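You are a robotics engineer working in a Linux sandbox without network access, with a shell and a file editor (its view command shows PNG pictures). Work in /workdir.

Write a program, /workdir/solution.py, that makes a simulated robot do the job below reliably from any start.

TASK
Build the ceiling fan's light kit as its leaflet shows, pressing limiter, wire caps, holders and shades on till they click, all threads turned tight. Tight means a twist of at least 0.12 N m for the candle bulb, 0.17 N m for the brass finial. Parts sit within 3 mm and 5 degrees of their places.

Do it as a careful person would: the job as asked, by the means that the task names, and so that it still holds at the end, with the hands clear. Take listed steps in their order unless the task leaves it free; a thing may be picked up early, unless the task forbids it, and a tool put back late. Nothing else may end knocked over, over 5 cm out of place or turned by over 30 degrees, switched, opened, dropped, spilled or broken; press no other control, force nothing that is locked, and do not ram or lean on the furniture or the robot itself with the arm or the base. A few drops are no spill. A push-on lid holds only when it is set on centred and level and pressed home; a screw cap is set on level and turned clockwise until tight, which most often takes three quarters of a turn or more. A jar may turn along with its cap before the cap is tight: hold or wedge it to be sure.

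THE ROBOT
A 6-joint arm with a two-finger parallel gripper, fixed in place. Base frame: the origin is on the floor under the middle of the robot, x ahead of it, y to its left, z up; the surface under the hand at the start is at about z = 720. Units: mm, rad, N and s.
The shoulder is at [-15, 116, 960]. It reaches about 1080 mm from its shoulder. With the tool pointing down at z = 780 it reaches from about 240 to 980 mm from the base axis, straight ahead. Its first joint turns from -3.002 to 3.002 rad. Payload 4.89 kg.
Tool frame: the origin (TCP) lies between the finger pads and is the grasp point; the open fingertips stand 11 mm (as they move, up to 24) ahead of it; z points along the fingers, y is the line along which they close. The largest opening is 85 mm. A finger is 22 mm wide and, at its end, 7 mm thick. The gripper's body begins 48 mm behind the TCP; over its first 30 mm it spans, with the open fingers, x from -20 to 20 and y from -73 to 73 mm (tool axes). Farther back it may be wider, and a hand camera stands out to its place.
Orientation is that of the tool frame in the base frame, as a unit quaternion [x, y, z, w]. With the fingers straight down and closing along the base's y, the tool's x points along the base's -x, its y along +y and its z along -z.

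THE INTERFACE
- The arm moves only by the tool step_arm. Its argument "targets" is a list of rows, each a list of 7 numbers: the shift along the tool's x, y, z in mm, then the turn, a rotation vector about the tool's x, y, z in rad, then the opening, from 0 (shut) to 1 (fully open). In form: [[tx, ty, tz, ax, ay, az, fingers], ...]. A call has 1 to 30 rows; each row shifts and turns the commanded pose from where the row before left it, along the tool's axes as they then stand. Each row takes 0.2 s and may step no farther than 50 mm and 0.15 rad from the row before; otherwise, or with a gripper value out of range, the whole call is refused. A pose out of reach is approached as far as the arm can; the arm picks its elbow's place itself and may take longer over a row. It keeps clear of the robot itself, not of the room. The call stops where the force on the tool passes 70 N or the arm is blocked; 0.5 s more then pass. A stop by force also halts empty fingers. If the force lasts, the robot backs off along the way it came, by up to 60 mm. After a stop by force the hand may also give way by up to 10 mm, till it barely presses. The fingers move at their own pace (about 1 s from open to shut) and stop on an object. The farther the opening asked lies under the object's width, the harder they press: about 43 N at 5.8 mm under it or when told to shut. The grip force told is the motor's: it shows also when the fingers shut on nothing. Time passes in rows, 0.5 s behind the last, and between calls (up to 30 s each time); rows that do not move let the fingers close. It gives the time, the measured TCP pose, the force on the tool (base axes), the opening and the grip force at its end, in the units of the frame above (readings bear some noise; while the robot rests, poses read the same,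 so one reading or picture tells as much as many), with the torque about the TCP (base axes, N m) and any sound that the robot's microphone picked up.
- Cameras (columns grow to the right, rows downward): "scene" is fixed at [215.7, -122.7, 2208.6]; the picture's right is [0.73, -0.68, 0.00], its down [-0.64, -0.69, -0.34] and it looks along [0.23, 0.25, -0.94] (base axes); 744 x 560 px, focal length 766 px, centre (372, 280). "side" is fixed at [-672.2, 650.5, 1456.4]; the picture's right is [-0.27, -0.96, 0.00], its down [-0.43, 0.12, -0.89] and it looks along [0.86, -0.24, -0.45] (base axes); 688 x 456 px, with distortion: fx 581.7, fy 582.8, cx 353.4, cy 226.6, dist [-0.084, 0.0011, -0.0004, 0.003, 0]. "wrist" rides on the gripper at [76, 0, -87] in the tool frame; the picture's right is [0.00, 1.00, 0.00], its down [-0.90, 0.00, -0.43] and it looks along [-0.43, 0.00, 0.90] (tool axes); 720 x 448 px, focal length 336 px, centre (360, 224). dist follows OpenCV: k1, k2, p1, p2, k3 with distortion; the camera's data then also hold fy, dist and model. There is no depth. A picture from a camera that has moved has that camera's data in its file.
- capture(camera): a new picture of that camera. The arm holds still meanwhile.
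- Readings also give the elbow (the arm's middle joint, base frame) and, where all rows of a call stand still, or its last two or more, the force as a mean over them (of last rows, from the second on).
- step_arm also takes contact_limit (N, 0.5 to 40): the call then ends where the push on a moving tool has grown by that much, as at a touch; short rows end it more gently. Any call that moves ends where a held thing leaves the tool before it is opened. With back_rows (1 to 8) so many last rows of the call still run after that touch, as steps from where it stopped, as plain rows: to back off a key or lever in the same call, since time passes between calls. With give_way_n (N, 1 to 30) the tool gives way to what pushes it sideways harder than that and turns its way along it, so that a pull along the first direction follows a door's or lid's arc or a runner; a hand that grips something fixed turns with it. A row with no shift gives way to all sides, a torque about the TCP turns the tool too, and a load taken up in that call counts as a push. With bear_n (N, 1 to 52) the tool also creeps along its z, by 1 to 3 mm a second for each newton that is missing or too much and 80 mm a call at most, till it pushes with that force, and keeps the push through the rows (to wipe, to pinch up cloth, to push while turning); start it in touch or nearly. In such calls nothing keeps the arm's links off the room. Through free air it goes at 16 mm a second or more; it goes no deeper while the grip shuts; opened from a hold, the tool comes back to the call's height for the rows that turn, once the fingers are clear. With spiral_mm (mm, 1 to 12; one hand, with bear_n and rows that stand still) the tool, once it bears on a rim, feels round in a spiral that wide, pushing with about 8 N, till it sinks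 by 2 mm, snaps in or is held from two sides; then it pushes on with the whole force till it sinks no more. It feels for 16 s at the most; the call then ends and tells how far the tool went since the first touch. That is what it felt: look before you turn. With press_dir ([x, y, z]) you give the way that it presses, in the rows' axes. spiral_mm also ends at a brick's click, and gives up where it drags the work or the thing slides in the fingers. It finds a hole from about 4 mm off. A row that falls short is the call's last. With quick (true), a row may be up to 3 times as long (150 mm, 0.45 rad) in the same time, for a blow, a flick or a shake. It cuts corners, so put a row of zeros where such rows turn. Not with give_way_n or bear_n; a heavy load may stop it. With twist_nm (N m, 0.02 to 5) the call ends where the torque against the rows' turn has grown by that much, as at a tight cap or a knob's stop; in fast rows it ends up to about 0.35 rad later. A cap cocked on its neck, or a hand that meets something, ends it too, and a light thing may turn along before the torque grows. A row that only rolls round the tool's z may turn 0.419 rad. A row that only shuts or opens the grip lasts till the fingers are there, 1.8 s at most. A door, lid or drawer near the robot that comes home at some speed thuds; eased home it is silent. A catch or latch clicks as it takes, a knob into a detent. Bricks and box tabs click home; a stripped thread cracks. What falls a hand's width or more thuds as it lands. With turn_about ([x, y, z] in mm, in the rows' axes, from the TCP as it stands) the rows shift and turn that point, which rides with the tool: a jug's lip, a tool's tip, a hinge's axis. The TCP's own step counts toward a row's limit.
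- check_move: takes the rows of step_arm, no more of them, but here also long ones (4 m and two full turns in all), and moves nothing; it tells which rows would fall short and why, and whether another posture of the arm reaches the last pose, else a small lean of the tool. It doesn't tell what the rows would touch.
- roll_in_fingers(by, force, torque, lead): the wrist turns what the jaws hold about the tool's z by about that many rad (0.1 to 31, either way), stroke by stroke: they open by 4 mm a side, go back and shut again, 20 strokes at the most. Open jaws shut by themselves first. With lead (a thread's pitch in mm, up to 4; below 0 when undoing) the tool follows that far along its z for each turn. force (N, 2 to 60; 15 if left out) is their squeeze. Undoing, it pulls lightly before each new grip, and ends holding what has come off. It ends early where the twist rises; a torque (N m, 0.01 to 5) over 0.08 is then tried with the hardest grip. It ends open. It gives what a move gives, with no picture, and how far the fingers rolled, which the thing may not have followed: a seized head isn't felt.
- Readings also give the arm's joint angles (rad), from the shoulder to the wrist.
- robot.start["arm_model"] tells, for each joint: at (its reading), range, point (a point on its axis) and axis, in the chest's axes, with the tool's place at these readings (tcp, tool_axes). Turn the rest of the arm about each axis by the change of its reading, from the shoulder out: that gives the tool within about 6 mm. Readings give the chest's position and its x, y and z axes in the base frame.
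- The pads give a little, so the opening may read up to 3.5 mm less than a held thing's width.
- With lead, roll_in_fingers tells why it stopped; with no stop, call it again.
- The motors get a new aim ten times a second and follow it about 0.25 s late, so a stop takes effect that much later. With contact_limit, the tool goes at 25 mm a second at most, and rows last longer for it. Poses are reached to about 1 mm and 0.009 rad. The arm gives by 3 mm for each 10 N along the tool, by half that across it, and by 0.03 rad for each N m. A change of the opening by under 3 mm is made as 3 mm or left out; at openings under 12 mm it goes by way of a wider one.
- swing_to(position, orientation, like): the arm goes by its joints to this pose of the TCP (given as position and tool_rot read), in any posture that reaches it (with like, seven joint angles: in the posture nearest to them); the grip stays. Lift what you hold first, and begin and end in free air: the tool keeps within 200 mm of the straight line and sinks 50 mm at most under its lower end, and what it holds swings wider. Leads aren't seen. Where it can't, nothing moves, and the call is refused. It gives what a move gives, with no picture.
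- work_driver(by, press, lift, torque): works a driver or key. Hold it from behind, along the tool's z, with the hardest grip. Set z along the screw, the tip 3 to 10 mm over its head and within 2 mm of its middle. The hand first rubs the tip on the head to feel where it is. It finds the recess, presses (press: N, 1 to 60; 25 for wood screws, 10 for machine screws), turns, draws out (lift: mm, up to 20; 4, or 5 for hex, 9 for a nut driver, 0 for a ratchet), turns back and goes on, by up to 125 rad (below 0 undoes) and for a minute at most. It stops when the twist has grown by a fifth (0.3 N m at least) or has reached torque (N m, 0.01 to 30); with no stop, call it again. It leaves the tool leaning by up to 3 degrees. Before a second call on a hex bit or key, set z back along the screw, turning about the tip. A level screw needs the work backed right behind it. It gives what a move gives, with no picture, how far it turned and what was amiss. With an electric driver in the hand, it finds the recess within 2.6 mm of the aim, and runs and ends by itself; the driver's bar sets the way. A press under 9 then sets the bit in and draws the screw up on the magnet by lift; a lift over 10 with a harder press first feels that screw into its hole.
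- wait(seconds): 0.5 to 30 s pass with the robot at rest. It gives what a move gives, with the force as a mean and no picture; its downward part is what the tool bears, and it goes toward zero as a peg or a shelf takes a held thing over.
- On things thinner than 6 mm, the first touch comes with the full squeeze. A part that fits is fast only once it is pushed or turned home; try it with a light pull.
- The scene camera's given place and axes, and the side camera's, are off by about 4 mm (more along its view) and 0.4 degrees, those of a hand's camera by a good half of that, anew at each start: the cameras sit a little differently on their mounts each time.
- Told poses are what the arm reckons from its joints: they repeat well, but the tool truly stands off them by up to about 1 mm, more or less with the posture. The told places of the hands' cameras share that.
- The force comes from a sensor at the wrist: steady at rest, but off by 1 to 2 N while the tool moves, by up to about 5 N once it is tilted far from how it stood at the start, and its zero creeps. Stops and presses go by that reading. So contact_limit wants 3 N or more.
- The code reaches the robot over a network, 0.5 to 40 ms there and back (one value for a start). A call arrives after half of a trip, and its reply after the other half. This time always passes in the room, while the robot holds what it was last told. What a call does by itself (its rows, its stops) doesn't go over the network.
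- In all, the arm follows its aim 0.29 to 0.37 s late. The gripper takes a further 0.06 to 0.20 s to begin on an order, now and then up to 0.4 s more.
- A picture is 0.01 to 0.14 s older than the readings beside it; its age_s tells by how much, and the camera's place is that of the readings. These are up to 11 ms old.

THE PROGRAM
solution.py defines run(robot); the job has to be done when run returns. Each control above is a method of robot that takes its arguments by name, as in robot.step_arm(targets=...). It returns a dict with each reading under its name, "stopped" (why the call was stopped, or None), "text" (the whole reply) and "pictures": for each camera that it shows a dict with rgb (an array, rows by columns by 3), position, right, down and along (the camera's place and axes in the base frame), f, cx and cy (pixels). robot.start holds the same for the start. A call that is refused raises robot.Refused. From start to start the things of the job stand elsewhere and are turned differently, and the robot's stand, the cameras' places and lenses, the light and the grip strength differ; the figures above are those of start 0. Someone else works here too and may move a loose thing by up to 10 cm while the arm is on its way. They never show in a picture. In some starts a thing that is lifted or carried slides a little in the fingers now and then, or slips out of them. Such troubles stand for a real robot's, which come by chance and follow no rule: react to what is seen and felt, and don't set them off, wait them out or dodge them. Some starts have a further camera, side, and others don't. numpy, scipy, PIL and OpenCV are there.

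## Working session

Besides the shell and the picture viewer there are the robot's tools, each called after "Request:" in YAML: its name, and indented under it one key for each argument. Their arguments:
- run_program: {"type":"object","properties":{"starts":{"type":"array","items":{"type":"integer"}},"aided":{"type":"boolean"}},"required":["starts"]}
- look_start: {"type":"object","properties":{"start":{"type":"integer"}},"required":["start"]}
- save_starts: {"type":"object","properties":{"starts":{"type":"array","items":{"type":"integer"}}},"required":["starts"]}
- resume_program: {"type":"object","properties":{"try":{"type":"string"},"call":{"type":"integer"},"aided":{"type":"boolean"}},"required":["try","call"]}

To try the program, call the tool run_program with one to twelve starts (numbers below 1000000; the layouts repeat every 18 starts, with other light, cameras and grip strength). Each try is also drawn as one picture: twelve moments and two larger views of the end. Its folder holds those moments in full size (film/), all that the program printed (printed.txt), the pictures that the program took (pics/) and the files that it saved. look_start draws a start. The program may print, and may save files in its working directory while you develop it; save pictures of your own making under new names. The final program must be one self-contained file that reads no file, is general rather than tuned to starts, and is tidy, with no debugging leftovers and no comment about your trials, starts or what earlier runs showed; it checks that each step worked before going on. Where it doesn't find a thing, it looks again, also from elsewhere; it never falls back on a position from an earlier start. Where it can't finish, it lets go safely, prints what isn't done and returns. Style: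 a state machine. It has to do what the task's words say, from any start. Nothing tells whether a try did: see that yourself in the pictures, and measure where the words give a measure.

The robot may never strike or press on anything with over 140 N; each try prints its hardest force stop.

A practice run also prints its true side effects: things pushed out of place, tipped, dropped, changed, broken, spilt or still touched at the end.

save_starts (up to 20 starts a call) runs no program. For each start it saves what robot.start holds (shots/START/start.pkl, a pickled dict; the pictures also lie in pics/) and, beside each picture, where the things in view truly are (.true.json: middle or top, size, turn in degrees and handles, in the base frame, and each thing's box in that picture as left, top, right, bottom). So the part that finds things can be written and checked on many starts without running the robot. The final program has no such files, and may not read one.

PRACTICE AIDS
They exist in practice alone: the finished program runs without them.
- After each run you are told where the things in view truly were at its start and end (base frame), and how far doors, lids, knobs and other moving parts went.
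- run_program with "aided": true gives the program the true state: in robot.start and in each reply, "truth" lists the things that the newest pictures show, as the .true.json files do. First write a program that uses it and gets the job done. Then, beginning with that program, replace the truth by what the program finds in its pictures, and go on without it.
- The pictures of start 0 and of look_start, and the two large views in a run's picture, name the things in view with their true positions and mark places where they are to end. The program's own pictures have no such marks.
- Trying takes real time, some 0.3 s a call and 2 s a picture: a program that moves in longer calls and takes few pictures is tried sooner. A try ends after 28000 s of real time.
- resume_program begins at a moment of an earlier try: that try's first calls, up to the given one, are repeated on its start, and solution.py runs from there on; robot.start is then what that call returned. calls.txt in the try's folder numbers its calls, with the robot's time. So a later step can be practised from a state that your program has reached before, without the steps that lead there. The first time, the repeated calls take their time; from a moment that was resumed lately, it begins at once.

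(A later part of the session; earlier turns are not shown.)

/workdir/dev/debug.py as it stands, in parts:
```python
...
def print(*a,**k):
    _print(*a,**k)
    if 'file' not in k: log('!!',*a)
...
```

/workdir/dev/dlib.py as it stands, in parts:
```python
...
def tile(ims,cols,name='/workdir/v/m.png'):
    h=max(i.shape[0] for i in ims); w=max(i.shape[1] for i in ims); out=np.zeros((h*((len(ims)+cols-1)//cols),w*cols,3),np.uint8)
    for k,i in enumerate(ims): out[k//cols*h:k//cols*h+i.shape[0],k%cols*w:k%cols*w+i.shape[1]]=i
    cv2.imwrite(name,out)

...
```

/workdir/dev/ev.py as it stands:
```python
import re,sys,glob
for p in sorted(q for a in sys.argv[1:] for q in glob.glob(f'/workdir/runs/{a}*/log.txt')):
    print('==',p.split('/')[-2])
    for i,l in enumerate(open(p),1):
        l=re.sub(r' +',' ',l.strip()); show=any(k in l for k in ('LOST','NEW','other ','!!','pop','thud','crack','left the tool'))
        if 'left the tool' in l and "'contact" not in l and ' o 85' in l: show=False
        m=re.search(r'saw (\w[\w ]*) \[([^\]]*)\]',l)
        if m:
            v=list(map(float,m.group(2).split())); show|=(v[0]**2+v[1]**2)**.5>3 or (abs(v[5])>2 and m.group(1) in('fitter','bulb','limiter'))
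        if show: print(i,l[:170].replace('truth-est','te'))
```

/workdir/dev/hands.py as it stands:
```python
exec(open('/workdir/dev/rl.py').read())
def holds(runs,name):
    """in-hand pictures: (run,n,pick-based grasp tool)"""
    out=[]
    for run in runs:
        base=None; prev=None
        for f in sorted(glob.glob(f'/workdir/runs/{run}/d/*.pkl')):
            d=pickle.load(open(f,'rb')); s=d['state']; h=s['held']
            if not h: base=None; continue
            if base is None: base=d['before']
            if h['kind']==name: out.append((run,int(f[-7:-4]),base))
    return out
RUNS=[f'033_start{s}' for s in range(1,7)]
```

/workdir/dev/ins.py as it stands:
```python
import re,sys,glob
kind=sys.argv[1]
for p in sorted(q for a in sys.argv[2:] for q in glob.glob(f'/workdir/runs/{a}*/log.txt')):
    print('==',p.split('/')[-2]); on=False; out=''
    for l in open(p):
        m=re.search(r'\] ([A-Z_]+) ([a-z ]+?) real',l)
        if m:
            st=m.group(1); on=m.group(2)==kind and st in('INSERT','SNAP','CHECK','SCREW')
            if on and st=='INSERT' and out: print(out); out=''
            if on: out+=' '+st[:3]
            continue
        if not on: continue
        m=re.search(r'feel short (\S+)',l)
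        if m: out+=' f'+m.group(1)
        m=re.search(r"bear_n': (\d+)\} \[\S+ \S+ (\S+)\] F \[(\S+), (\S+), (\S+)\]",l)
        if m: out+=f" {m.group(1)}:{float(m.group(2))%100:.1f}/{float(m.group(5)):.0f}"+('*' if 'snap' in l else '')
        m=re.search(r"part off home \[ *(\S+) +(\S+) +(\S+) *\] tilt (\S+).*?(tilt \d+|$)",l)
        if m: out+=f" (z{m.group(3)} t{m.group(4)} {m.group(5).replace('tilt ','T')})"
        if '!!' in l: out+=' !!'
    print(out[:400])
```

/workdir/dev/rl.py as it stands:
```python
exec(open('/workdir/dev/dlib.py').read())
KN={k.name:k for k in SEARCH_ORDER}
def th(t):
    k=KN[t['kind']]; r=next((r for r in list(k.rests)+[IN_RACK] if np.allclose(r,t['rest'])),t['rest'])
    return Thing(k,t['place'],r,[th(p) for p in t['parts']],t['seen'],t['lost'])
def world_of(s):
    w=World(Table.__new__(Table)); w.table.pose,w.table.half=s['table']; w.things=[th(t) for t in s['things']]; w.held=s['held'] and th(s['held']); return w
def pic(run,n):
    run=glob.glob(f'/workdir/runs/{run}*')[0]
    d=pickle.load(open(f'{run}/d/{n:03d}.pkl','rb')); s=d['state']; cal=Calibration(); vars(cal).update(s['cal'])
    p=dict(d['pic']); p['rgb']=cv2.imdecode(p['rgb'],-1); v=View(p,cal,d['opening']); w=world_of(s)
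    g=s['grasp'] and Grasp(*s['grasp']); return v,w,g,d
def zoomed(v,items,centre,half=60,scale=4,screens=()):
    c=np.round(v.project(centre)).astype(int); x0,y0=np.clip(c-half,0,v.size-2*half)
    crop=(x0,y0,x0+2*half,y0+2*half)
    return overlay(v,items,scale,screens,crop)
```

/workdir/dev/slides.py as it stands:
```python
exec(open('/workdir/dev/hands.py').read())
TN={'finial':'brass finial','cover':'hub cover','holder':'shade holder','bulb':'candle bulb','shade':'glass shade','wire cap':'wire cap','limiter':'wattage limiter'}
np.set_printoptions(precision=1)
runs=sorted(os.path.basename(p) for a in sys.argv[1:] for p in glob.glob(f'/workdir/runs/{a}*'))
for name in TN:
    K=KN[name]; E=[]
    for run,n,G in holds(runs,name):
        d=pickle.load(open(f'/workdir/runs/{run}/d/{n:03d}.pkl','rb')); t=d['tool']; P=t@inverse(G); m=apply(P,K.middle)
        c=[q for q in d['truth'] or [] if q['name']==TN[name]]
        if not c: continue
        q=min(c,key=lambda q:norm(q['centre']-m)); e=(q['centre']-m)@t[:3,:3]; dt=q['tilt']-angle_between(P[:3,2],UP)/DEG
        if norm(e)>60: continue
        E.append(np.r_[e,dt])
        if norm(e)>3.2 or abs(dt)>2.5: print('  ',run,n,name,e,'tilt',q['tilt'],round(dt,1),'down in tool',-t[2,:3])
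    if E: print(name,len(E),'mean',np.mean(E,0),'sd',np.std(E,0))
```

Request:
run_program:
  starts: [7,8,9,10,11,12,13,14,15,16,17,18]
  aided: true

```text
start 7: the program ran to its end; ended at 1846 s after 653 calls; force stops 0; side effects: none; picture: runs/041_start7/film.png
truly, at the start (base frame, mm): fan light fitter middle [507.0, 310.0, 791.0], turned -46.0 degrees; hub cover middle [792.0, 141.0, 747.0], turned -44.0 degrees; shade holder middle [545.0, 114.0, 730.0], turned 140.0 degrees; candle bulb middle [649.0, 437.0, 738.0], turned 44.0 degrees; glass shade middle [226.0, 633.0, 768.0], turned 72.0 degrees; shade holder middle [637.0, 27.0, 730.0], turned 75.0 degrees; candle bulb middle [725.0, 293.0, 738.0], turned 122.0 degrees; glass shade middle [398.0, 483.0, 768.0], turned 40.0 degrees; shade holder middle [866.0, 286.0, 730.0], turned 17.0 degrees; candle bulb middle [820.0, 44.0, 738.0], turned -131.0 degrees; glass shade middle [295.0, 391.0, 768.0], turned 41.0 degrees; shade holder middle [834.0, -55.0, 730.0], turned 55.0 degrees; candle bulb middle [927.0, 111.0, 738.0], turned 76.0 degrees; glass shade middle [165.0, 491.0, 768.0], turned -134.0 degrees; wire cap middle [668.0, 365.0, 727.0], turned 42.0 degrees; wire cap middle [495.0, 545.0, 727.0], turned 123.0 degrees
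truly, at the end (base frame, mm): fan light fitter middle [508.0, 314.0, 791.0], turned -48.0 degrees; hub cover middle [507.0, 314.0, 821.0], turned -23.0 degrees; shade holder middle [620.0, 307.0, 796.0], turned 109.0 degrees; candle bulb middle [620.0, 307.0, 848.0], turned -39.0 degrees; glass shade middle [396.0, 321.0, 838.0], turned -16.0 degrees; shade holder middle [515.0, 426.0, 796.0], turned 114.0 degrees; candle bulb middle [515.0, 426.0, 848.0], turned 88.0 degrees; glass shade middle [620.0, 307.0, 838.0], turned -123.0 degrees; shade holder middle [501.0, 202.0, 796.0], turned -133.0 degrees; candle bulb middle [501.0, 202.0, 848.0], turned -77.0 degrees; glass shade middle [515.0, 426.0, 838.0], turned 43.0 degrees; shade holder middle [396.0, 321.0, 796.0], turned 3.0 degrees; candle bulb middle [396.0, 321.0, 848.0], turned -166.0 degrees; glass shade middle [501.0, 202.0, 838.0], turned -11.0 degrees; wire cap middle [509.0, 342.0, 807.0], turned 86.0 degrees; wire cap middle [481.0, 317.0, 807.0], turned 171.0 degrees
bulb: it does not go into its seat
The light kit is built.

start 8: the program ran to its end; ended at 1871 s after 654 calls; force stops 0; side effects: none; picture: runs/041_start8/film.png
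truly, at the start (base frame, mm): fan light fitter middle [590.0, 289.0, 791.0], turned -12.0 degrees; hub cover middle [826.0, 190.0, 747.0], turned -23.0 degrees; shade holder middle [442.0, 157.0, 730.0], turned -15.0 degrees; candle bulb middle [656.0, -22.0, 738.0], turned -53.0 degrees; glass shade middle [281.0, 617.0, 768.0], turned 155.0 degrees; shade holder middle [565.0, 38.0, 730.0], turned 169.0 degrees; candle bulb middle [708.0, 104.0, 738.0], turned -37.0 degrees; glass shade middle [405.0, 459.0, 768.0], turned 79.0 degrees; shade holder middle [704.0, -107.0, 730.0], turned -92.0 degrees; candle bulb middle [920.0, -110.0, 738.0], turned -47.0 degrees; glass shade middle [288.0, 331.0, 768.0], turned -40.0 degrees; shade holder middle [760.0, -190.0, 730.0], turned -11.0 degrees; candle bulb middle [848.0, -61.0, 738.0], turned -136.0 degrees; glass shade middle [151.0, 502.0, 768.0], turned 66.0 degrees; wire cap middle [619.0, -82.0, 727.0], turned 32.0 degrees; wire cap middle [730.0, 150.0, 727.0], turned 73.0 degrees
truly, at the end (base frame, mm): fan light fitter middle [589.0, 290.0, 791.0], turned -18.0 degrees; hub cover middle [588.0, 289.0, 821.0], turned -18.0 degrees; shade holder middle [688.0, 341.0, 796.0], turned -61.0 degrees; candle bulb middle [688.0, 341.0, 848.0], turned -38.0 degrees; glass shade middle [537.0, 389.0, 838.0], turned 174.0 degrees; shade holder middle [640.0, 190.0, 796.0], turned -174.0 degrees; candle bulb middle [537.0, 389.0, 848.0], turned 132.0 degrees; glass shade middle [688.0, 341.0, 838.0], turned -111.0 degrees; shade holder middle [537.0, 389.0, 796.0], turned -42.0 degrees; candle bulb middle [489.0, 238.0, 848.0], turned 177.0 degrees; glass shade middle [640.0, 190.0, 838.0], turned -61.0 degrees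; shade holder middle [489.0, 238.0, 796.0], turned 119.0 degrees; candle bulb middle [640.0, 190.0, 848.0], turned -100.0 degrees; glass shade middle [489.0, 238.0, 838.0], turned 118.0 degrees; wire cap middle [575.0, 314.0, 807.0], turned 100.0 degrees; wire cap middle [564.0, 278.0, 807.0], turned -135.0 degrees
The light kit is built.

start 9: the program ran to its end; ended at 2084 s after 724 calls; force stops 0; side effects: none; picture: runs/041_start9/film.png
truly, at the start (base frame, mm): fan light fitter middle [629.0, 276.0, 791.0], turned -45.0 degrees; hub cover middle [901.0, 103.0, 747.0], turned -47.0 degrees; shade holder middle [658.0, 92.0, 730.0], turned -45.0 degrees; candle bulb middle [1083.0, -41.0, 738.0], turned -99.0 degrees; glass shade middle [442.0, 621.0, 768.0], turned 37.0 degrees; shade holder middle [737.0, -18.0, 730.0], turned 136.0 degrees; candle bulb middle [944.0, -4.0, 738.0], turned 45.0 degrees; glass shade middle [534.0, 472.0, 768.0], turned -152.0 degrees; shade holder middle [823.0, -104.0, 730.0], turned 169.0 degrees; candle bulb middle [577.0, 124.0, 738.0], turned -18.0 degrees; glass shade middle [415.0, 369.0, 768.0], turned -48.0 degrees; shade holder middle [947.0, -165.0, 730.0], turned 153.0 degrees; candle bulb middle [812.0, 245.0, 738.0], turned 75.0 degrees; glass shade middle [299.0, 515.0, 768.0], turned -61.0 degrees; wire cap middle [706.0, 391.0, 727.0], turned -74.0 degrees; wire cap middle [684.0, 445.0, 727.0], turned 29.0 degrees
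truly, at the end (base frame, mm): fan light fitter middle [629.0, 275.0, 791.0], turned -46.0 degrees; hub cover middle [629.0, 275.0, 821.0], turned -27.0 degrees; shade holder middle [741.0, 274.0, 796.0], turned 137.0 degrees; candle bulb middle [517.0, 276.0, 848.0], turned 149.0 degrees; glass shade middle [627.0, 163.0, 838.0], turned -176.0 degrees; shade holder middle [630.0, 387.0, 796.0], turned -72.0 degrees; candle bulb middle [627.0, 163.0, 848.0], turned -67.0 degrees; glass shade middle [741.0, 274.0, 838.0], turned 17.0 degrees; shade holder middle [627.0, 163.0, 796.0], turned 0.0 degrees; candle bulb middle [741.0, 274.0, 848.0], turned 102.0 degrees; glass shade middle [630.0, 387.0, 838.0], turned -47.0 degrees; shade holder middle [517.0, 276.0, 796.0], turned 114.0 degrees; candle bulb middle [630.0, 387.0, 848.0], turned 124.0 degrees; glass shade middle [517.0, 276.0, 838.0], turned -162.0 degrees; wire cap middle [628.0, 303.0, 807.0], turned 88.0 degrees; wattage limiter middle [646.0, 257.0, 805.0], turned 134.0 degrees
The light kit is built.

start 10: the program ran to its end; ended at 2082 s after 736 calls; force stops 0; side effects: none; picture: runs/041_start10/film.png
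truly, at the start (base frame, mm): fan light fitter middle [603.0, 123.0, 791.0], turned -131.0 degrees; hub cover middle [938.0, 25.0, 747.0], turned -48.0 degrees; shade holder middle [646.0, -52.0, 730.0], turned -131.0 degrees; candle bulb middle [922.0, -169.0, 738.0], turned -91.0 degrees; glass shade middle [242.0, 492.0, 768.0], turned -133.0 degrees; shade holder middle [704.0, -121.0, 730.0], turned -38.0 degrees; candle bulb middle [819.0, 175.0, 738.0], turned -171.0 degrees; glass shade middle [576.0, 391.0, 768.0], turned -142.0 degrees; shade holder middle [1000.0, -280.0, 730.0], turned -54.0 degrees; candle bulb middle [852.0, -279.0, 738.0], turned 44.0 degrees; glass shade middle [439.0, 221.0, 768.0], turned -50.0 degrees; shade holder middle [782.0, 72.0, 730.0], turned -90.0 degrees; candle bulb middle [776.0, -202.0, 738.0], turned -90.0 degrees; glass shade middle [318.0, 359.0, 768.0], turned -21.0 degrees; wire cap middle [334.0, 198.0, 727.0], turned -4.0 degrees; wire cap middle [665.0, 303.0, 727.0], turned 86.0 degrees
truly, at the end (base frame, mm): fan light fitter middle [601.0, 123.0, 791.0], turned -133.0 degrees; hub cover middle [602.0, 124.0, 821.0], turned -38.0 degrees; shade holder middle [713.0, 128.0, 796.0], turned 172.0 degrees; candle bulb middle [597.0, 235.0, 848.0], turned -149.0 degrees; glass shade middle [490.0, 119.0, 838.0], turned 98.0 degrees; shade holder middle [606.0, 11.0, 796.0], turned 128.0 degrees; candle bulb middle [490.0, 119.0, 848.0], turned 136.0 degrees; glass shade middle [597.0, 235.0, 838.0], turned -108.0 degrees; shade holder middle [490.0, 119.0, 796.0], turned -56.0 degrees; candle bulb middle [606.0, 11.0, 848.0], turned -84.0 degrees; glass shade middle [713.0, 128.0, 838.0], turned 117.0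 degrees; shade holder middle [597.0, 235.0, 796.0], turned -71.0 degrees; candle bulb middle [713.0, 128.0, 848.0], turned 63.0 degrees; glass shade middle [606.0, 11.0, 838.0], turned 115.0 degrees; wire cap middle [601.0, 151.0, 807.0], turned 51.0 degrees; wire cap middle [629.0, 125.0, 807.0], turned -49.0 degrees
The light kit is built.

start 11: the simulator could not run this start; take another

start 12: the program ran to its end; ended at 2000 s after 707 calls; force stops 0; side effects: none; picture: runs/041_start12/film.png
truly, at the start (base frame, mm): fan light fitter middle [594.0, 311.0, 791.0], turned -45.0 degrees; hub cover middle [909.0, 350.0, 747.0], turned -153.0 degrees; shade holder middle [630.0, 111.0, 730.0], turned -46.0 degrees; candle bulb middle [907.0, -79.0, 738.0], turned 95.0 degrees; glass shade middle [470.0, 744.0, 768.0], turned 131.0 degrees; shade holder middle [697.0, 25.0, 730.0], turned 48.0 degrees; candle bulb middle [698.0, 400.0, 738.0], turned -50.0 degrees; glass shade middle [487.0, 536.0, 768.0], turned -125.0 degrees; shade holder middle [794.0, -38.0, 730.0], turned -124.0 degrees; candle bulb middle [844.0, 258.0, 738.0], turned -32.0 degrees; glass shade middle [390.0, 366.0, 768.0], turned 156.0 degrees; shade holder middle [1055.0, 56.0, 730.0], turned -165.0 degrees; candle bulb middle [983.0, 198.0, 738.0], turned 139.0 degrees; glass shade middle [260.0, 675.0, 768.0], turned -53.0 degrees; wire cap middle [441.0, 458.0, 727.0], turned -41.0 degrees; wire cap middle [573.0, 138.0, 727.0], turned 118.0 degrees
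truly, at the end (base frame, mm): fan light fitter middle [595.0, 317.0, 791.0], turned -48.0 degrees; hub cover middle [594.0, 317.0, 821.0], turned -142.0 degrees; shade holder middle [707.0, 311.0, 796.0], turned 132.0 degrees; candle bulb middle [601.0, 429.0, 848.0], turned 138.0 degrees; glass shade middle [589.0, 205.0, 838.0], turned 56.0 degrees; shade holder middle [601.0, 429.0, 796.0], turned 89.0 degrees; candle bulb middle [589.0, 205.0, 848.0], turned -91.0 degrees; glass shade middle [601.0, 429.0, 838.0], turned -133.0 degrees; shade holder middle [589.0, 205.0, 796.0], turned -123.0 degrees; candle bulb middle [483.0, 323.0, 848.0], turned -168.0 degrees; glass shade middle [707.0, 311.0, 838.0], turned -121.0 degrees; shade holder middle [483.0, 323.0, 796.0], turned 163.0 degrees; candle bulb middle [707.0, 311.0, 848.0], turned -40.0 degrees; glass shade middle [483.0, 323.0, 838.0], turned 165.0 degrees; wire cap middle [567.0, 319.0, 807.0], turned -178.0 degrees; wire cap middle [596.0, 345.0, 807.0], turned 146.0 degrees
The light kit is built.

start 13: the simulator could not run this start; take another

start 14: the simulator could not run this start; take another

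start 15: the simulator could not run this start; take another

start 16: the simulator could not run this start; take another

start 17: the simulator could not run this start; take another

start 18: the program ran to its end; ended at 494 s after 230 calls; force stops 0; side effects: none; picture: runs/041_start18/film.png
truly, at the start (base frame, mm): fan light fitter middle [511.0, 313.0, 791.0], turned -49.0 degrees; hub cover middle [853.0, 213.0, 747.0], turned 170.0 degrees; shade holder middle [558.0, 105.0, 730.0], turned -49.0 degrees; candle bulb middle [645.0, 464.0, 738.0], turned 163.0 degrees; glass shade middle [304.0, 694.0, 768.0], turned -138.0 degrees; shade holder middle [609.0, -7.0, 730.0], turned -41.0 degrees; candle bulb middle [649.0, 213.0, 738.0], turned 171.0 degrees; glass shade middle [414.0, 591.0, 768.0], turned 175.0 degrees; shade holder middle [858.0, -130.0, 730.0], turned -92.0 degrees; candle bulb middle [759.0, 275.0, 738.0], turned 9.0 degrees; glass shade middle [330.0, 449.0, 768.0], turned -42.0 degrees; shade holder middle [888.0, 43.0, 730.0], turned 15.0 degrees; candle bulb middle [684.0, 15.0, 738.0], turned 127.0 degrees; glass shade middle [216.0, 565.0, 768.0], turned 152.0 degrees; wire cap middle [409.0, 211.0, 727.0], turned 26.0 degrees; wire cap middle [441.0, 189.0, 727.0], turned 64.0 degrees
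truly, at the end (base frame, mm): fan light fitter middle [511.0, 313.0, 791.0], turned -48.0 degrees; hub cover middle [853.0, 213.0, 747.0], turned 170.0 degrees; shade holder middle [558.0, 105.0, 730.0], turned -49.0 degrees; candle bulb middle [645.0, 464.0, 738.0], turned 163.0 degrees; glass shade middle [304.0, 694.0, 768.0], turned -138.0 degrees; shade holder middle [609.0, -7.0, 730.0], turned -41.0 degrees; candle bulb middle [649.0, 213.0, 738.0], turned 171.0 degrees; glass shade middle [414.0, 591.0, 768.0], turned 175.0 degrees; shade holder middle [858.0, -130.0, 730.0], turned -92.0 degrees; candle bulb middle [759.0, 275.0, 738.0], turned 9.0 degrees; glass shade middle [330.0, 449.0, 768.0], turned -42.0 degrees; shade holder middle [888.0, 43.0, 730.0], turned 15.0 degrees; candle bulb middle [684.0, 15.0, 738.0], turned 127.0 degrees; glass shade middle [216.0, 565.0, 768.0], turned 152.0 degrees; wire cap middle [497.0, 328.0, 801.0], turned -73.0 degrees; wire cap middle [512.0, 340.0, 807.0], turned 76.0 degrees
wire cap: the part slipped out of the fingers
wire cap: it is not to be seen
wire cap: it is not to be seen
dev stop
```

```bash
cd /workdir; ls -d runs/041*; for s in 11 13 14; do ls runs/041_start$s 2>/dev/null | head -5; tail -2 runs/041_start$s/log.txt 2>/dev/null | cut -c1-150; done; df -h /workdir /tmp | cat; du -sh runs; free -g | head -2; grep -h "END real" runs/041*/log.txt
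```

```text
runs/041_start10
runs/041_start11
runs/041_start12
runs/041_start13
runs/041_start14
runs/041_start15
runs/041_start16
runs/041_start17
runs/041_start18
runs/041_start7
runs/041_start8
runs/041_start9
d
log.txt
pics
printed.txt
solution.py
[0s c0 p0] SURVEY fitter real 0s
d
log.txt
pics
printed.txt
solution.py
[0s c0 p0] SURVEY fitter real 0s
d
log.txt
pics
printed.txt
solution.py
[0s c0 p0] SURVEY fitter real 0s
Filesystem      Size  Used Avail Use% Mounted on
/dev/vda        252G  4.2G   77G   6% /
/dev/vda        252G  4.2G   77G   6% /
2.7G	runs
               total        used        free      shared  buff/cache   available
Mem:               3           0           3           0           0           3
[2082s c736 p163] END real 2805
[2000s c707 p149] END real 2723
[494s c230 p82] END real 1006
[1846s c653 p137] END real 2574
[1871s c654 p134] END real 2609
[2083s c724 p149] END real 2737
```

```bash
cd /workdir && grep -n "CHOOSE wire\|INSERT wire" runs/041_start18/log.txt | cut -c1-60; awk '/CARRY wire/{n++} n>=1' runs/041_start18/log.txt | cut -c1-210 | head -48
```

```text
34:[158s c76 p25] CHOOSE wire cap real 726s
43:[195s c90 p28] INSERT wire cap real 757s
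48:[204s c96 p29] CHOOSE wire cap real 767s
60:[226s c108 p32] CHOOSE wire cap real 787s
63:[234s c110 p33] CHOOSE wire cap real 792s
74:[274s c126 p36] CHOOSE wire cap real 826s
86:[311s c142 p39] CHOOSE wire cap real 859s
90:[412s c190 p62] CHOOSE wire cap real 938s
[140s c69 p24] CARRY wire cap real 706s
[140s c69 p24] PARK wire cap real 706s
[147s c71 p24]    in hand: origin moved (tool axes) [ 0.1 -0.1  0.   0.1  0.  -0.2] still 0.56 slid 0.60 33  truth-est [ 0.4 -0.5  0.8] tilt 94/96
[150s c73 p25]    step_arm {'contact_limit': 4} [48.5, 652.9, 746.5] F [-0.3, -0.7, 0.7] o 22.0 stopped in row 11: the force on the tool changed by as much as was asked; 
[155s c74 p25]    feel short 2.0 F [-0.7, -0.8, 1.0]
[158s c76 p25] CHOOSE wire cap real 726s
[158s c76 p25]    plan wire cap [ 48.9 652.2 727.4] seat w 14 lean 36
[158s c76 p25] FETCH wire cap real 726s
[164s c78 p26]    saw wire cap [-0.6  1.2  0.1  0.  -0.  -2. ] score 0.60 n34 truth-est [-0.2  0.7 -0.5] tilt 96/96
[170s c81 p27]    saw wire cap [ 0.2  0.4  0.2  0.  -0.   1.1] score 0.63 n47 truth-est [-0.4  0.2 -0.7] tilt 96/96
[175s c83 p27]    feel short 0.5 F [1.0, 0.3, -0.9]
[179s c85 p27] CARRY wire cap real 741s
[188s c88 p27]    in hand: origin moved (tool axes) [ 0.1  0.   0.1 -0.   0.  -0. ] still 0.83 slid 0.85 22  truth-est [ 0.  -0.3  0.7] tilt 0/0
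[188s c88 p28]    saw fitter [ 0.2  0.2  0.2  0.3  0.  -0. ] score 0.60 n736 truth-est [-0.3  0.1 -1.1] tilt 0/0
[195s c90 p28] INSERT wire cap real 757s
[195s c91 p28]    in hand: origin moved (tool axes) [0. 0. 0. 0. 0. 0.] still 0.08 slid 0.14 22  truth-est [-0.1  0.3  0.5] tilt 0/1
[195s c91 p29]    saw fitter [-0.2 -0.7 -0.1 -0.2  0.1 -0. ] score 0.58 n770 truth-est [-0.1  0.5 -1. ] tilt 0/0
[196s c93 p29]    step_arm {'contact_limit': 4} [513.3, 363.6, 821.1] F [3.4, 0.9, 0.0] o 12.2 stopped in row 12: the force on the tool changed by as much as was asked; 
[201s c94 p29]    feel short 7.1 F [3.0, 0.5, -0.1]
[204s c96 p29] CHOOSE wire cap real 767s
[204s c96 p29] SNAP wire cap real 767s
[209s c98 p30]    saw fitter [ 0.2  0.1 -0.4  0.  -0.2  0. ] score 0.69 n959 truth-est [-0.1  0.5 -0.6] tilt 0/0
[209s c98 p30]    part off home [-0.  -0.3  1.3] tilt 0.2 2 0.83 52 truth-est [0.3 0.2 0.2] tilt 0/0
[215s c101 p31]    saw fitter [ 0.  -0.1 -0.1  0.   0.1  0. ] score 0.70 n645 truth-est [-0.2  0.5 -0.5] tilt 0/0
[217s c103 p31]    step_arm {'contact_limit': 4} [512.2, 341.2, 843.2] F [0.0, 0.1, 1.4] o 0.0 stopped in row 10: the force on the tool changed by as much as was asked; 
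[219s c103 p31]    feel short 5.2 F [0.0, 0.1, 1.4]
[219s c104 p31]    step_arm {'bear_n': 24} [512.7, 341.3, 841.6] F [-3.0, -1.5, 23.9] o 0.0 heard: snap
[224s c106 p31] CHECK wire cap real 784s
[226s c108 p32]    saw fitter [-0.1  0.1  0.3 -0.1 -0.  -0. ] score 0.69 n956 truth-est [-0.1  0.4 -0.8] tilt 0/0
[226s c108 p32]    other holder LOST [557.4 104.9 730.2] [557.4 104.9 730.2] score 0.53 n101
[226s c108 p32]    part off home [-0.2  0.2  1.5] tilt 0.5 2 0.8 53 truth-est [-0.  -0.6 -1.2] tilt 0/0
[226s c108 p32] CHOOSE wire cap real 787s
[226s c108 p32] SEARCH wire cap real 787s
[234s c110 p33]    other holder moved [557.4 104.9 730.2] [556.8 105.  730.5] score 0.53 n101
[234s c110 p33] CHOOSE wire cap real 792s
[234s c110 p33]    plan wire cap [408.3 210.7 727.5] handy w 14 lean 0
[234s c110 p33] FETCH wire cap real 792s
[238s c112 p34]    saw wire cap [-0.  -0.3 -0.1  0.  -0.1  0.9] score 0.63 n44 truth-est [ 0.7  0.6 -0.4] tilt 96/96
[246s c115 p35]    saw wire cap [ 0.2  0.1  0.3 -0.   0.1 -0.5] score 0.68 n76 truth-est [ 0.5  0.4 -0.7] tilt 96/96
[250s c117 p35]    feel short -0.5 F [0.3, -0.4, -0.8]
[254s c119 p35] CARRY wire cap real 807s
[254s c119 p35] PARK wire cap real 807s
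[261s c121 p35]    in hand: origin moved (tool axes) [-0.2 -0.  -0.1  0.  -0.  -0. ] still 0.82 slid 0.80 63  truth-est [-0.4  0.4  0.3] tilt 96/96
[266s c123 p36]    step_arm {'contact_limit': 4} [49.6, 652.8, 745.8] F [1.2, -0.1, -0.2] o 14.0 stopped in row 11: the force on the tool changed by as much as was asked; 
[270s c124 p36]    feel short 2.0 F [1.7, -0.1, -0.3]
[274s c126 p36] CHOOSE wire cap real 826s
[274s c126 p36]    plan wire cap [ 48.9 652.2 727.4] seat w 14 lean 36
[274s c126 p36] FETCH wire cap real 826s
```

```bash
cd /workdir && dmesg 2>/dev/null | grep -i "killed process" | tail -6 | cut -c1-200; cat runs/041_start11/printed.txt | head -5; sed -n '77,92p' runs/041_start18/log.txt | cut -c1-260
```

```text
[278s c128 p37]    saw wire cap [-0.4  0.4  0.1  0.  -0.  -1. ] score 0.65 n34 truth-est [ 0.6 -0.5 -0.5] tilt 96/96
[285s c131 p38]    saw wire cap [ 0.   0.2  0.2 -0.   0.   0.8] score 0.65 n48 truth-est [ 0.5 -0.8 -0.7] tilt 96/96
[290s c133 p38]    feel short 0.1 F [1.1, 0.5, -0.1]
[294s c135 p38] CARRY wire cap real 841s
[304s c138 p38]    in hand: origin moved (tool axes) [ 0.8 -0.   0.4  0.   0.2 -0. ] still 0.63 slid 0.82 22  truth-est [0.  0.5 0.4] tilt 1/0
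[304s c138 p39]    saw fitter [-0.1  0.   0.1 -0.1  0.2 -0. ] score 0.57 n721 truth-est [-0.3  0.3 -0.9] tilt 0/0
[305s c140 p39]    step_arm {'contact_limit': 6} [461.7, 310.7, 874.9] F [0.8, 0.7, 1.3] o 0.0 stopped in row 6: the held thing left the tool; the commanded pose is now the measured one
[309s c141 p39] !! wire cap: the part slipped out of the fingers
[309s c141 p39] RECOVER wire cap real 857s
[311s c142 p39] CHOOSE wire cap real 859s
[311s c142 p39] SEARCH wire cap real 859s
[412s c190 p62] !! wire cap: it is not to be seen
[412s c190 p62] RECOVER wire cap real 938s
[412s c190 p62] CHOOSE wire cap real 938s
[412s c190 p62] SEARCH wire cap real 938s
[494s c230 p82] !! wire cap: it is not to be seen
```

```bash
cd /workdir && python3 dev/ev.py 041 | cut -c1-150 | grep -v "start1[13-7]" | head -70
```

```text
== 041_start10
74 [352s c164 p55] NEW finial [449.4 65.5 733.1]
145 [535s c250 p73] other shade moved [439.4 220.6 769. ] [503.9 278.8 769.8] score 0.02 n291
362 [1619s c557 p127] saw bulb [-4.9 2.3 0.4 -0. 0. -4.6] score 0.72 n69 te [-0.4 0.3 -2.7] tilt 94/95
396 [1830s c611 p137] saw fitter [-3.2 0.8 0.1 0.4 1.6 -0. ] score 0.55 n360 te [-0.4 -0.7 -1.1] tilt 0/1
463 [2008s c698 p154] step_arm {} [605.9, 13.0, 921.5] F [-1.4, -0.6, -0.5] o 84.7 stopped in row 4: the held thing left the tool; the commanded pose 
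496 [2082s c736 p163] !! The light kit is built.
== 041_start12
137 [481s c212 p54] saw finial [-3.1 2.7 0.1 -0.1 0. -0.4] score 0.61 n91
283 [1115s c410 p92] saw fitter [-1.3 4.9 -0.4 -0. 0.4 -2. ] score 0.40 n906 te [ 0.7 0.4 -0.5] tilt 0/0
326 [1346s c473 p103] saw bulb [ 4.7 3.9 0.3 -0. -0. -1.1] score 0.78 n67 te [ 0.3 0.4 -2.1] tilt 94/95
366 [1561s c531 p114] saw bulb [-5.3 -2.4 -0. 0. 0. 1.6] score 0.76 n131 te [-0.5 0.9 -1.8] tilt 94/95
441 [1858s c635 p133] step_arm {} [599.9, 427.5, 913.2] F [-0.1, -0.4, -0.2] o 84.8 stopped in row 3: the held thing left the tool; the commanded pose
501 [2000s c707 p149] !! The light kit is built.
== 041_start18
58 [226s c108 p32] other holder LOST [557.4 104.9 730.2] [557.4 104.9 730.2] score 0.53 n101
62 [234s c110 p33] other holder moved [557.4 104.9 730.2] [556.8 105. 730.5] score 0.53 n101
83 [305s c140 p39] step_arm {'contact_limit': 6} [461.7, 310.7, 874.9] F [0.8, 0.7, 1.3] o 0.0 stopped in row 6: the held thing left the tool; the com
84 [309s c141 p39] !! wire cap: the part slipped out of the fingers
88 [412s c190 p62] !! wire cap: it is not to be seen
92 [494s c230 p82] !! wire cap: it is not to be seen
== 041_start7
241 [963s c343 p79] saw bulb [-7. -0.7 0.2 0. -0. -1.6] score 0.80 n70 te [ 0.5 1.3 -1.4] tilt 94/95
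255 [1010s c363 p83] !! bulb: it does not go into its seat
292 [1202s c415 p92] saw bulb [-3.7 2.8 0.1 0. -0. -1.2] score 0.35 n132 te [ 0.4 2.4 -1.3] tilt 94/95
293 [1206s c418 p93] saw bulb [-0.6 0.9 -0.6 -0.1 0.1 -2.7] score 0.79 n138 te [ 0.9 1.5 -0.7] tilt 94/95
333 [1404s c477 p102] saw bulb [ 6.7 -0. -0.3 0.1 0. 2.1] score 0.31 n127 te [ 0.5 0.9 -1. ] tilt 94/95
405 [1700s c580 p121] step_arm {} [514.5, 424.4, 919.9] F [-0.4, -0.8, -1.2] o 84.7 stopped in row 3: the held thing left the tool; the commanded pose
465 [1846s c653 p137] !! The light kit is built.
== 041_start8
238 [972s c355 p78] saw fitter [-4.6 3.1 0.4 -0.7 0.3 -1.9] score 0.39 n989 te [ 1.5 0.7 -1.2] tilt 0/1
281 [1202s c419 p89] saw bulb [-4.2 -4.2 0.1 0. 0. 2.3] score 0.77 n129 te [ 0.6 -0.2 -1.9] tilt 94/95
319 [1413s c477 p99] saw bulb [-6.3 0.2 -0.1 -0. -0. 1.7] score 0.77 n129 te [ 1. -0. -1.7] tilt 94/95
344 [1584s c517 p105] saw fitter [ 3.5 -3.6 0. 0.4 -0.4 -2.6] score 0.51 n1069 te [ 0.9 -0.1 0.1] tilt 0/1
455 [1871s c654 p134] !! The light kit is built.
== 041_start9
136 [477s c211 p54] saw finial [ 4.2 -2.5 -0. -0. 0. 0.9] score 0.58 n81
255 [981s c370 p84] saw bulb [-6.6 -2. -0.2 0. 0. -4.2] score 0.32 n133 te [-0.7 -0.2 -1.4] tilt 94/95
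295 [1206s c431 p94] saw bulb [-5.2 -3.1 0.2 -0. -0. -3.8] score 0.81 n71 te [-0.2 0.4 -1.8] tilt 94/95
333 [1422s c485 p104] saw bulb [-5.9 -2.7 0.2 -0. -0. 1.8] score 0.83 n71 te [-0.4 -0. -1.9] tilt 94/95
373 [1631s c544 p114] saw bulb [-4.9 0.6 0.1 0. -0. 0.1] score 0.80 n133 te [ 0. 0.9 -1.7] tilt 94/95
505 [2083s c724 p149] !! The light kit is built.
```

```bash
cd /workdir
rm -rf runs/041_start1[134567]; python3 dev/slides.py 041 | cut -c1-150; sed -n '246,256p' runs/041_start7/log.txt | cut -c1-170; python3 dev/ins.py holder 041 | grep -v == | awk '{print $0}' | cut -c1-120 | sort | awk 'length>60' ; python3 dev/ins.py bulb 041 | grep -v == | awk 'length>75' | cut -c1-200
```

```text
cover 11 mean [ 0.2  0.2  0.5 -0.3] sd [0.4 0.4 0.4 0.2]
   041_start10 97 holder [3.9 0.6 6.3] tilt 1 0.7 down in tool [ 0.5 -0.   0.9]
holder 42 mean [ 0.4  0.   0.8 -0.1] sd [0.7 0.4 1.  0.4]
   041_start10 129 bulb [-0.6  0.2  2.5] tilt 3 2.7 down in tool [0.8 0.  0.6]
   041_start7 84 bulb [ 3.2 -0.6  3.4] tilt 2 1.5 down in tool [0.8 0.  0.6]
   041_start7 85 bulb [ 3.1 -0.3  3.2] tilt 3 2.1 down in tool [0.8 0.  0.6]
bulb 58 mean [-0.2 -0.   0.9  0.5] sd [0.9 0.5 1.  0.8]
shade 40 mean [-0.   0.2  0.6 -0. ] sd [0.6 0.6 0.7 0.6]
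   041_start7 32 wire cap [-0.3  0.7  3.1] tilt 3 2.7 down in tool [0.7 0.  0.7]
   041_start7 33 wire cap [-0.3  1.1  3.6] tilt 3 2.2 down in tool [0.7 0.  0.7]
wire cap 32 mean [-0.   0.   0.7  0.3] sd [0.4 0.4 1.  0.9]
[993s c353 p81]    saw fitter [-0.6  0.7  0.6  0.2  0.2 -0.1] score 0.61 n882 truth-est [ 0.8  1.5 -0.7] tilt 0/0
[1000s c355 p81] INSERT bulb real 1621s
[1000s c356 p81]    in hand: origin moved (tool axes) [ 0.4 -0.1  0.   0.1  0.2 -0.1] still 0.45 slid 0.46 120  truth-est [-1.1  0.3  0.5] tilt 3/0
[1000s c356 p82]    saw fitter [ 0.2  0.1  0.1 -0.   0.2 -0.4] score 0.55 n1058 truth-est [ 0.3  1.4 -0.8] tilt 0/0
[1002s c358 p82]    in hand: origin moved (tool axes) [-0.1 -0.   0.1  0.  -0.  -0. ] still 0.48 slid 0.55 120  truth-est [-0.3 -0.  -0.3] tilt 2/0
[1002s c358 p83]    saw fitter [-0.1  0.   0.1  0.   0.  -0. ] score 0.55 n1057 truth-est [ 0.4  1.3 -0.9] tilt 0/0
[1004s c360 p83]    step_arm {'contact_limit': 4} [510.4, 436.9, 870.3] F [-1.9, -0.1, -2.0] o 32.3 stopped in row 8: the force on the tool changed by as much as was aske
[1007s c361 p83]    feel short 10.9 F [-2.1, -0.1, -2.3]
[1007s c362 p83]    step_arm {'bear_n': 11} [510.5, 437.0, 870.2] F [-4.1, -2.6, 11.3] o 32.3 
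[1010s c363 p83] !! bulb: it does not go into its seat
[1010s c363 p83] RECOVER bulb real 1639s
 INS f19.4 24:14.7/20 32:11.6/30 39:7.7/38* CHE (z0.4 t0.3 T0)
 INS f10.8 11:64.7/11 f6.1 SCR (z8.4 t0.2 T0) f-0.2 15:65.6/15 CHE (z0.2 t0.9 T0)
 INS f12.9 11:66.8/5 f6.9 SCR (z7.9 t0.1 T0) f-0.3 15:64.0/14 CHE (z1. t0.1 T0)
 INS f14.7 11:66.0/14 f7.2 SCR (z8. t0.1 T0) f0.2 15:64.7/15 CHE (z0.5 t0.3 T0)
 INS f13.1 11:66.5/12 f7.6 SCR (z7.8 t0.2 T0) f0.0 15:65.1/16 CHE (z0.9 t0.8 T0)
 INS f12.2 11:66.4/13 f6.6 SCR (z7.4 t0.1 T0) f-0.3 15:64.8/14 CHE (z0.2 t0.2 T0)
 INS f10.8 11:66.0/6 f7.0 SCR (z7.3 t0.3 T0) f-0.1 15:64.3/14 CHE (z-0. t0.1 T0)
```

```bash
cd /workdir && cat > dev/t24.py <<'EOF'
exec(open('/workdir/dev/rl.py').read())
ims=[]
for n in (39,40,41,42):
    v,w,g,d=pic('041_start18',n); ims.append(zoomed(v,[],np.array([497,328,801.]),half=70,scale=3))
    print([t for t in d['truth'] if t['name']=='wire cap'])
tile(ims,4)
EOF
python3 dev/t24.py | cut -c1-400
```

```text
[{'name': 'wire cap', 'centre': [484.0, 315.0, 907.0], 'size': [15.0, 15.0, 22.0], 'yaw': 172.0, 'tilt': 1, 'foot_top_z': [896.0, 918.0]}, {'name': 'wire cap', 'centre': [512.0, 340.0, 807.0], 'size': [15.0, 15.0, 22.0], 'yaw': 76.0, 'tilt': 0, 'foot_top_z': [796.0, 818.0]}]
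[{'name': 'wire cap', 'centre': [497.0, 328.0, 801.0], 'size': [15.0, 15.0, 22.0], 'yaw': -73.0, 'tilt': 92, 'foot_top_z': [792.0, 810.0]}, {'name': 'wire cap', 'centre': [512.0, 340.0, 807.0], 'size': [15.0, 15.0, 22.0], 'yaw': 76.0, 'tilt': 0, 'foot_top_z': [796.0, 818.0]}]
[{'name': 'wire cap', 'centre': [497.0, 328.0, 801.0], 'size': [15.0, 15.0, 22.0], 'yaw': -73.0, 'tilt': 92, 'foot_top_z': [792.0, 810.0]}, {'name': 'wire cap', 'centre': [512.0, 340.0, 807.0], 'size': [15.0, 15.0, 22.0], 'yaw': 76.0, 'tilt': 0, 'foot_top_z': [796.0, 818.0]}]
[{'name': 'wire cap', 'centre': [497.0, 328.0, 801.0], 'size': [15.0, 15.0, 22.0], 'yaw': -73.0, 'tilt': 92, 'foot_top_z': [792.0, 810.0]}, {'name': 'wire cap', 'centre': [512.0, 340.0, 807.0], 'size': [15.0, 15.0, 22.0], 'yaw': 76.0, 'tilt': 0, 'foot_top_z': [796.0, 818.0]}]
```

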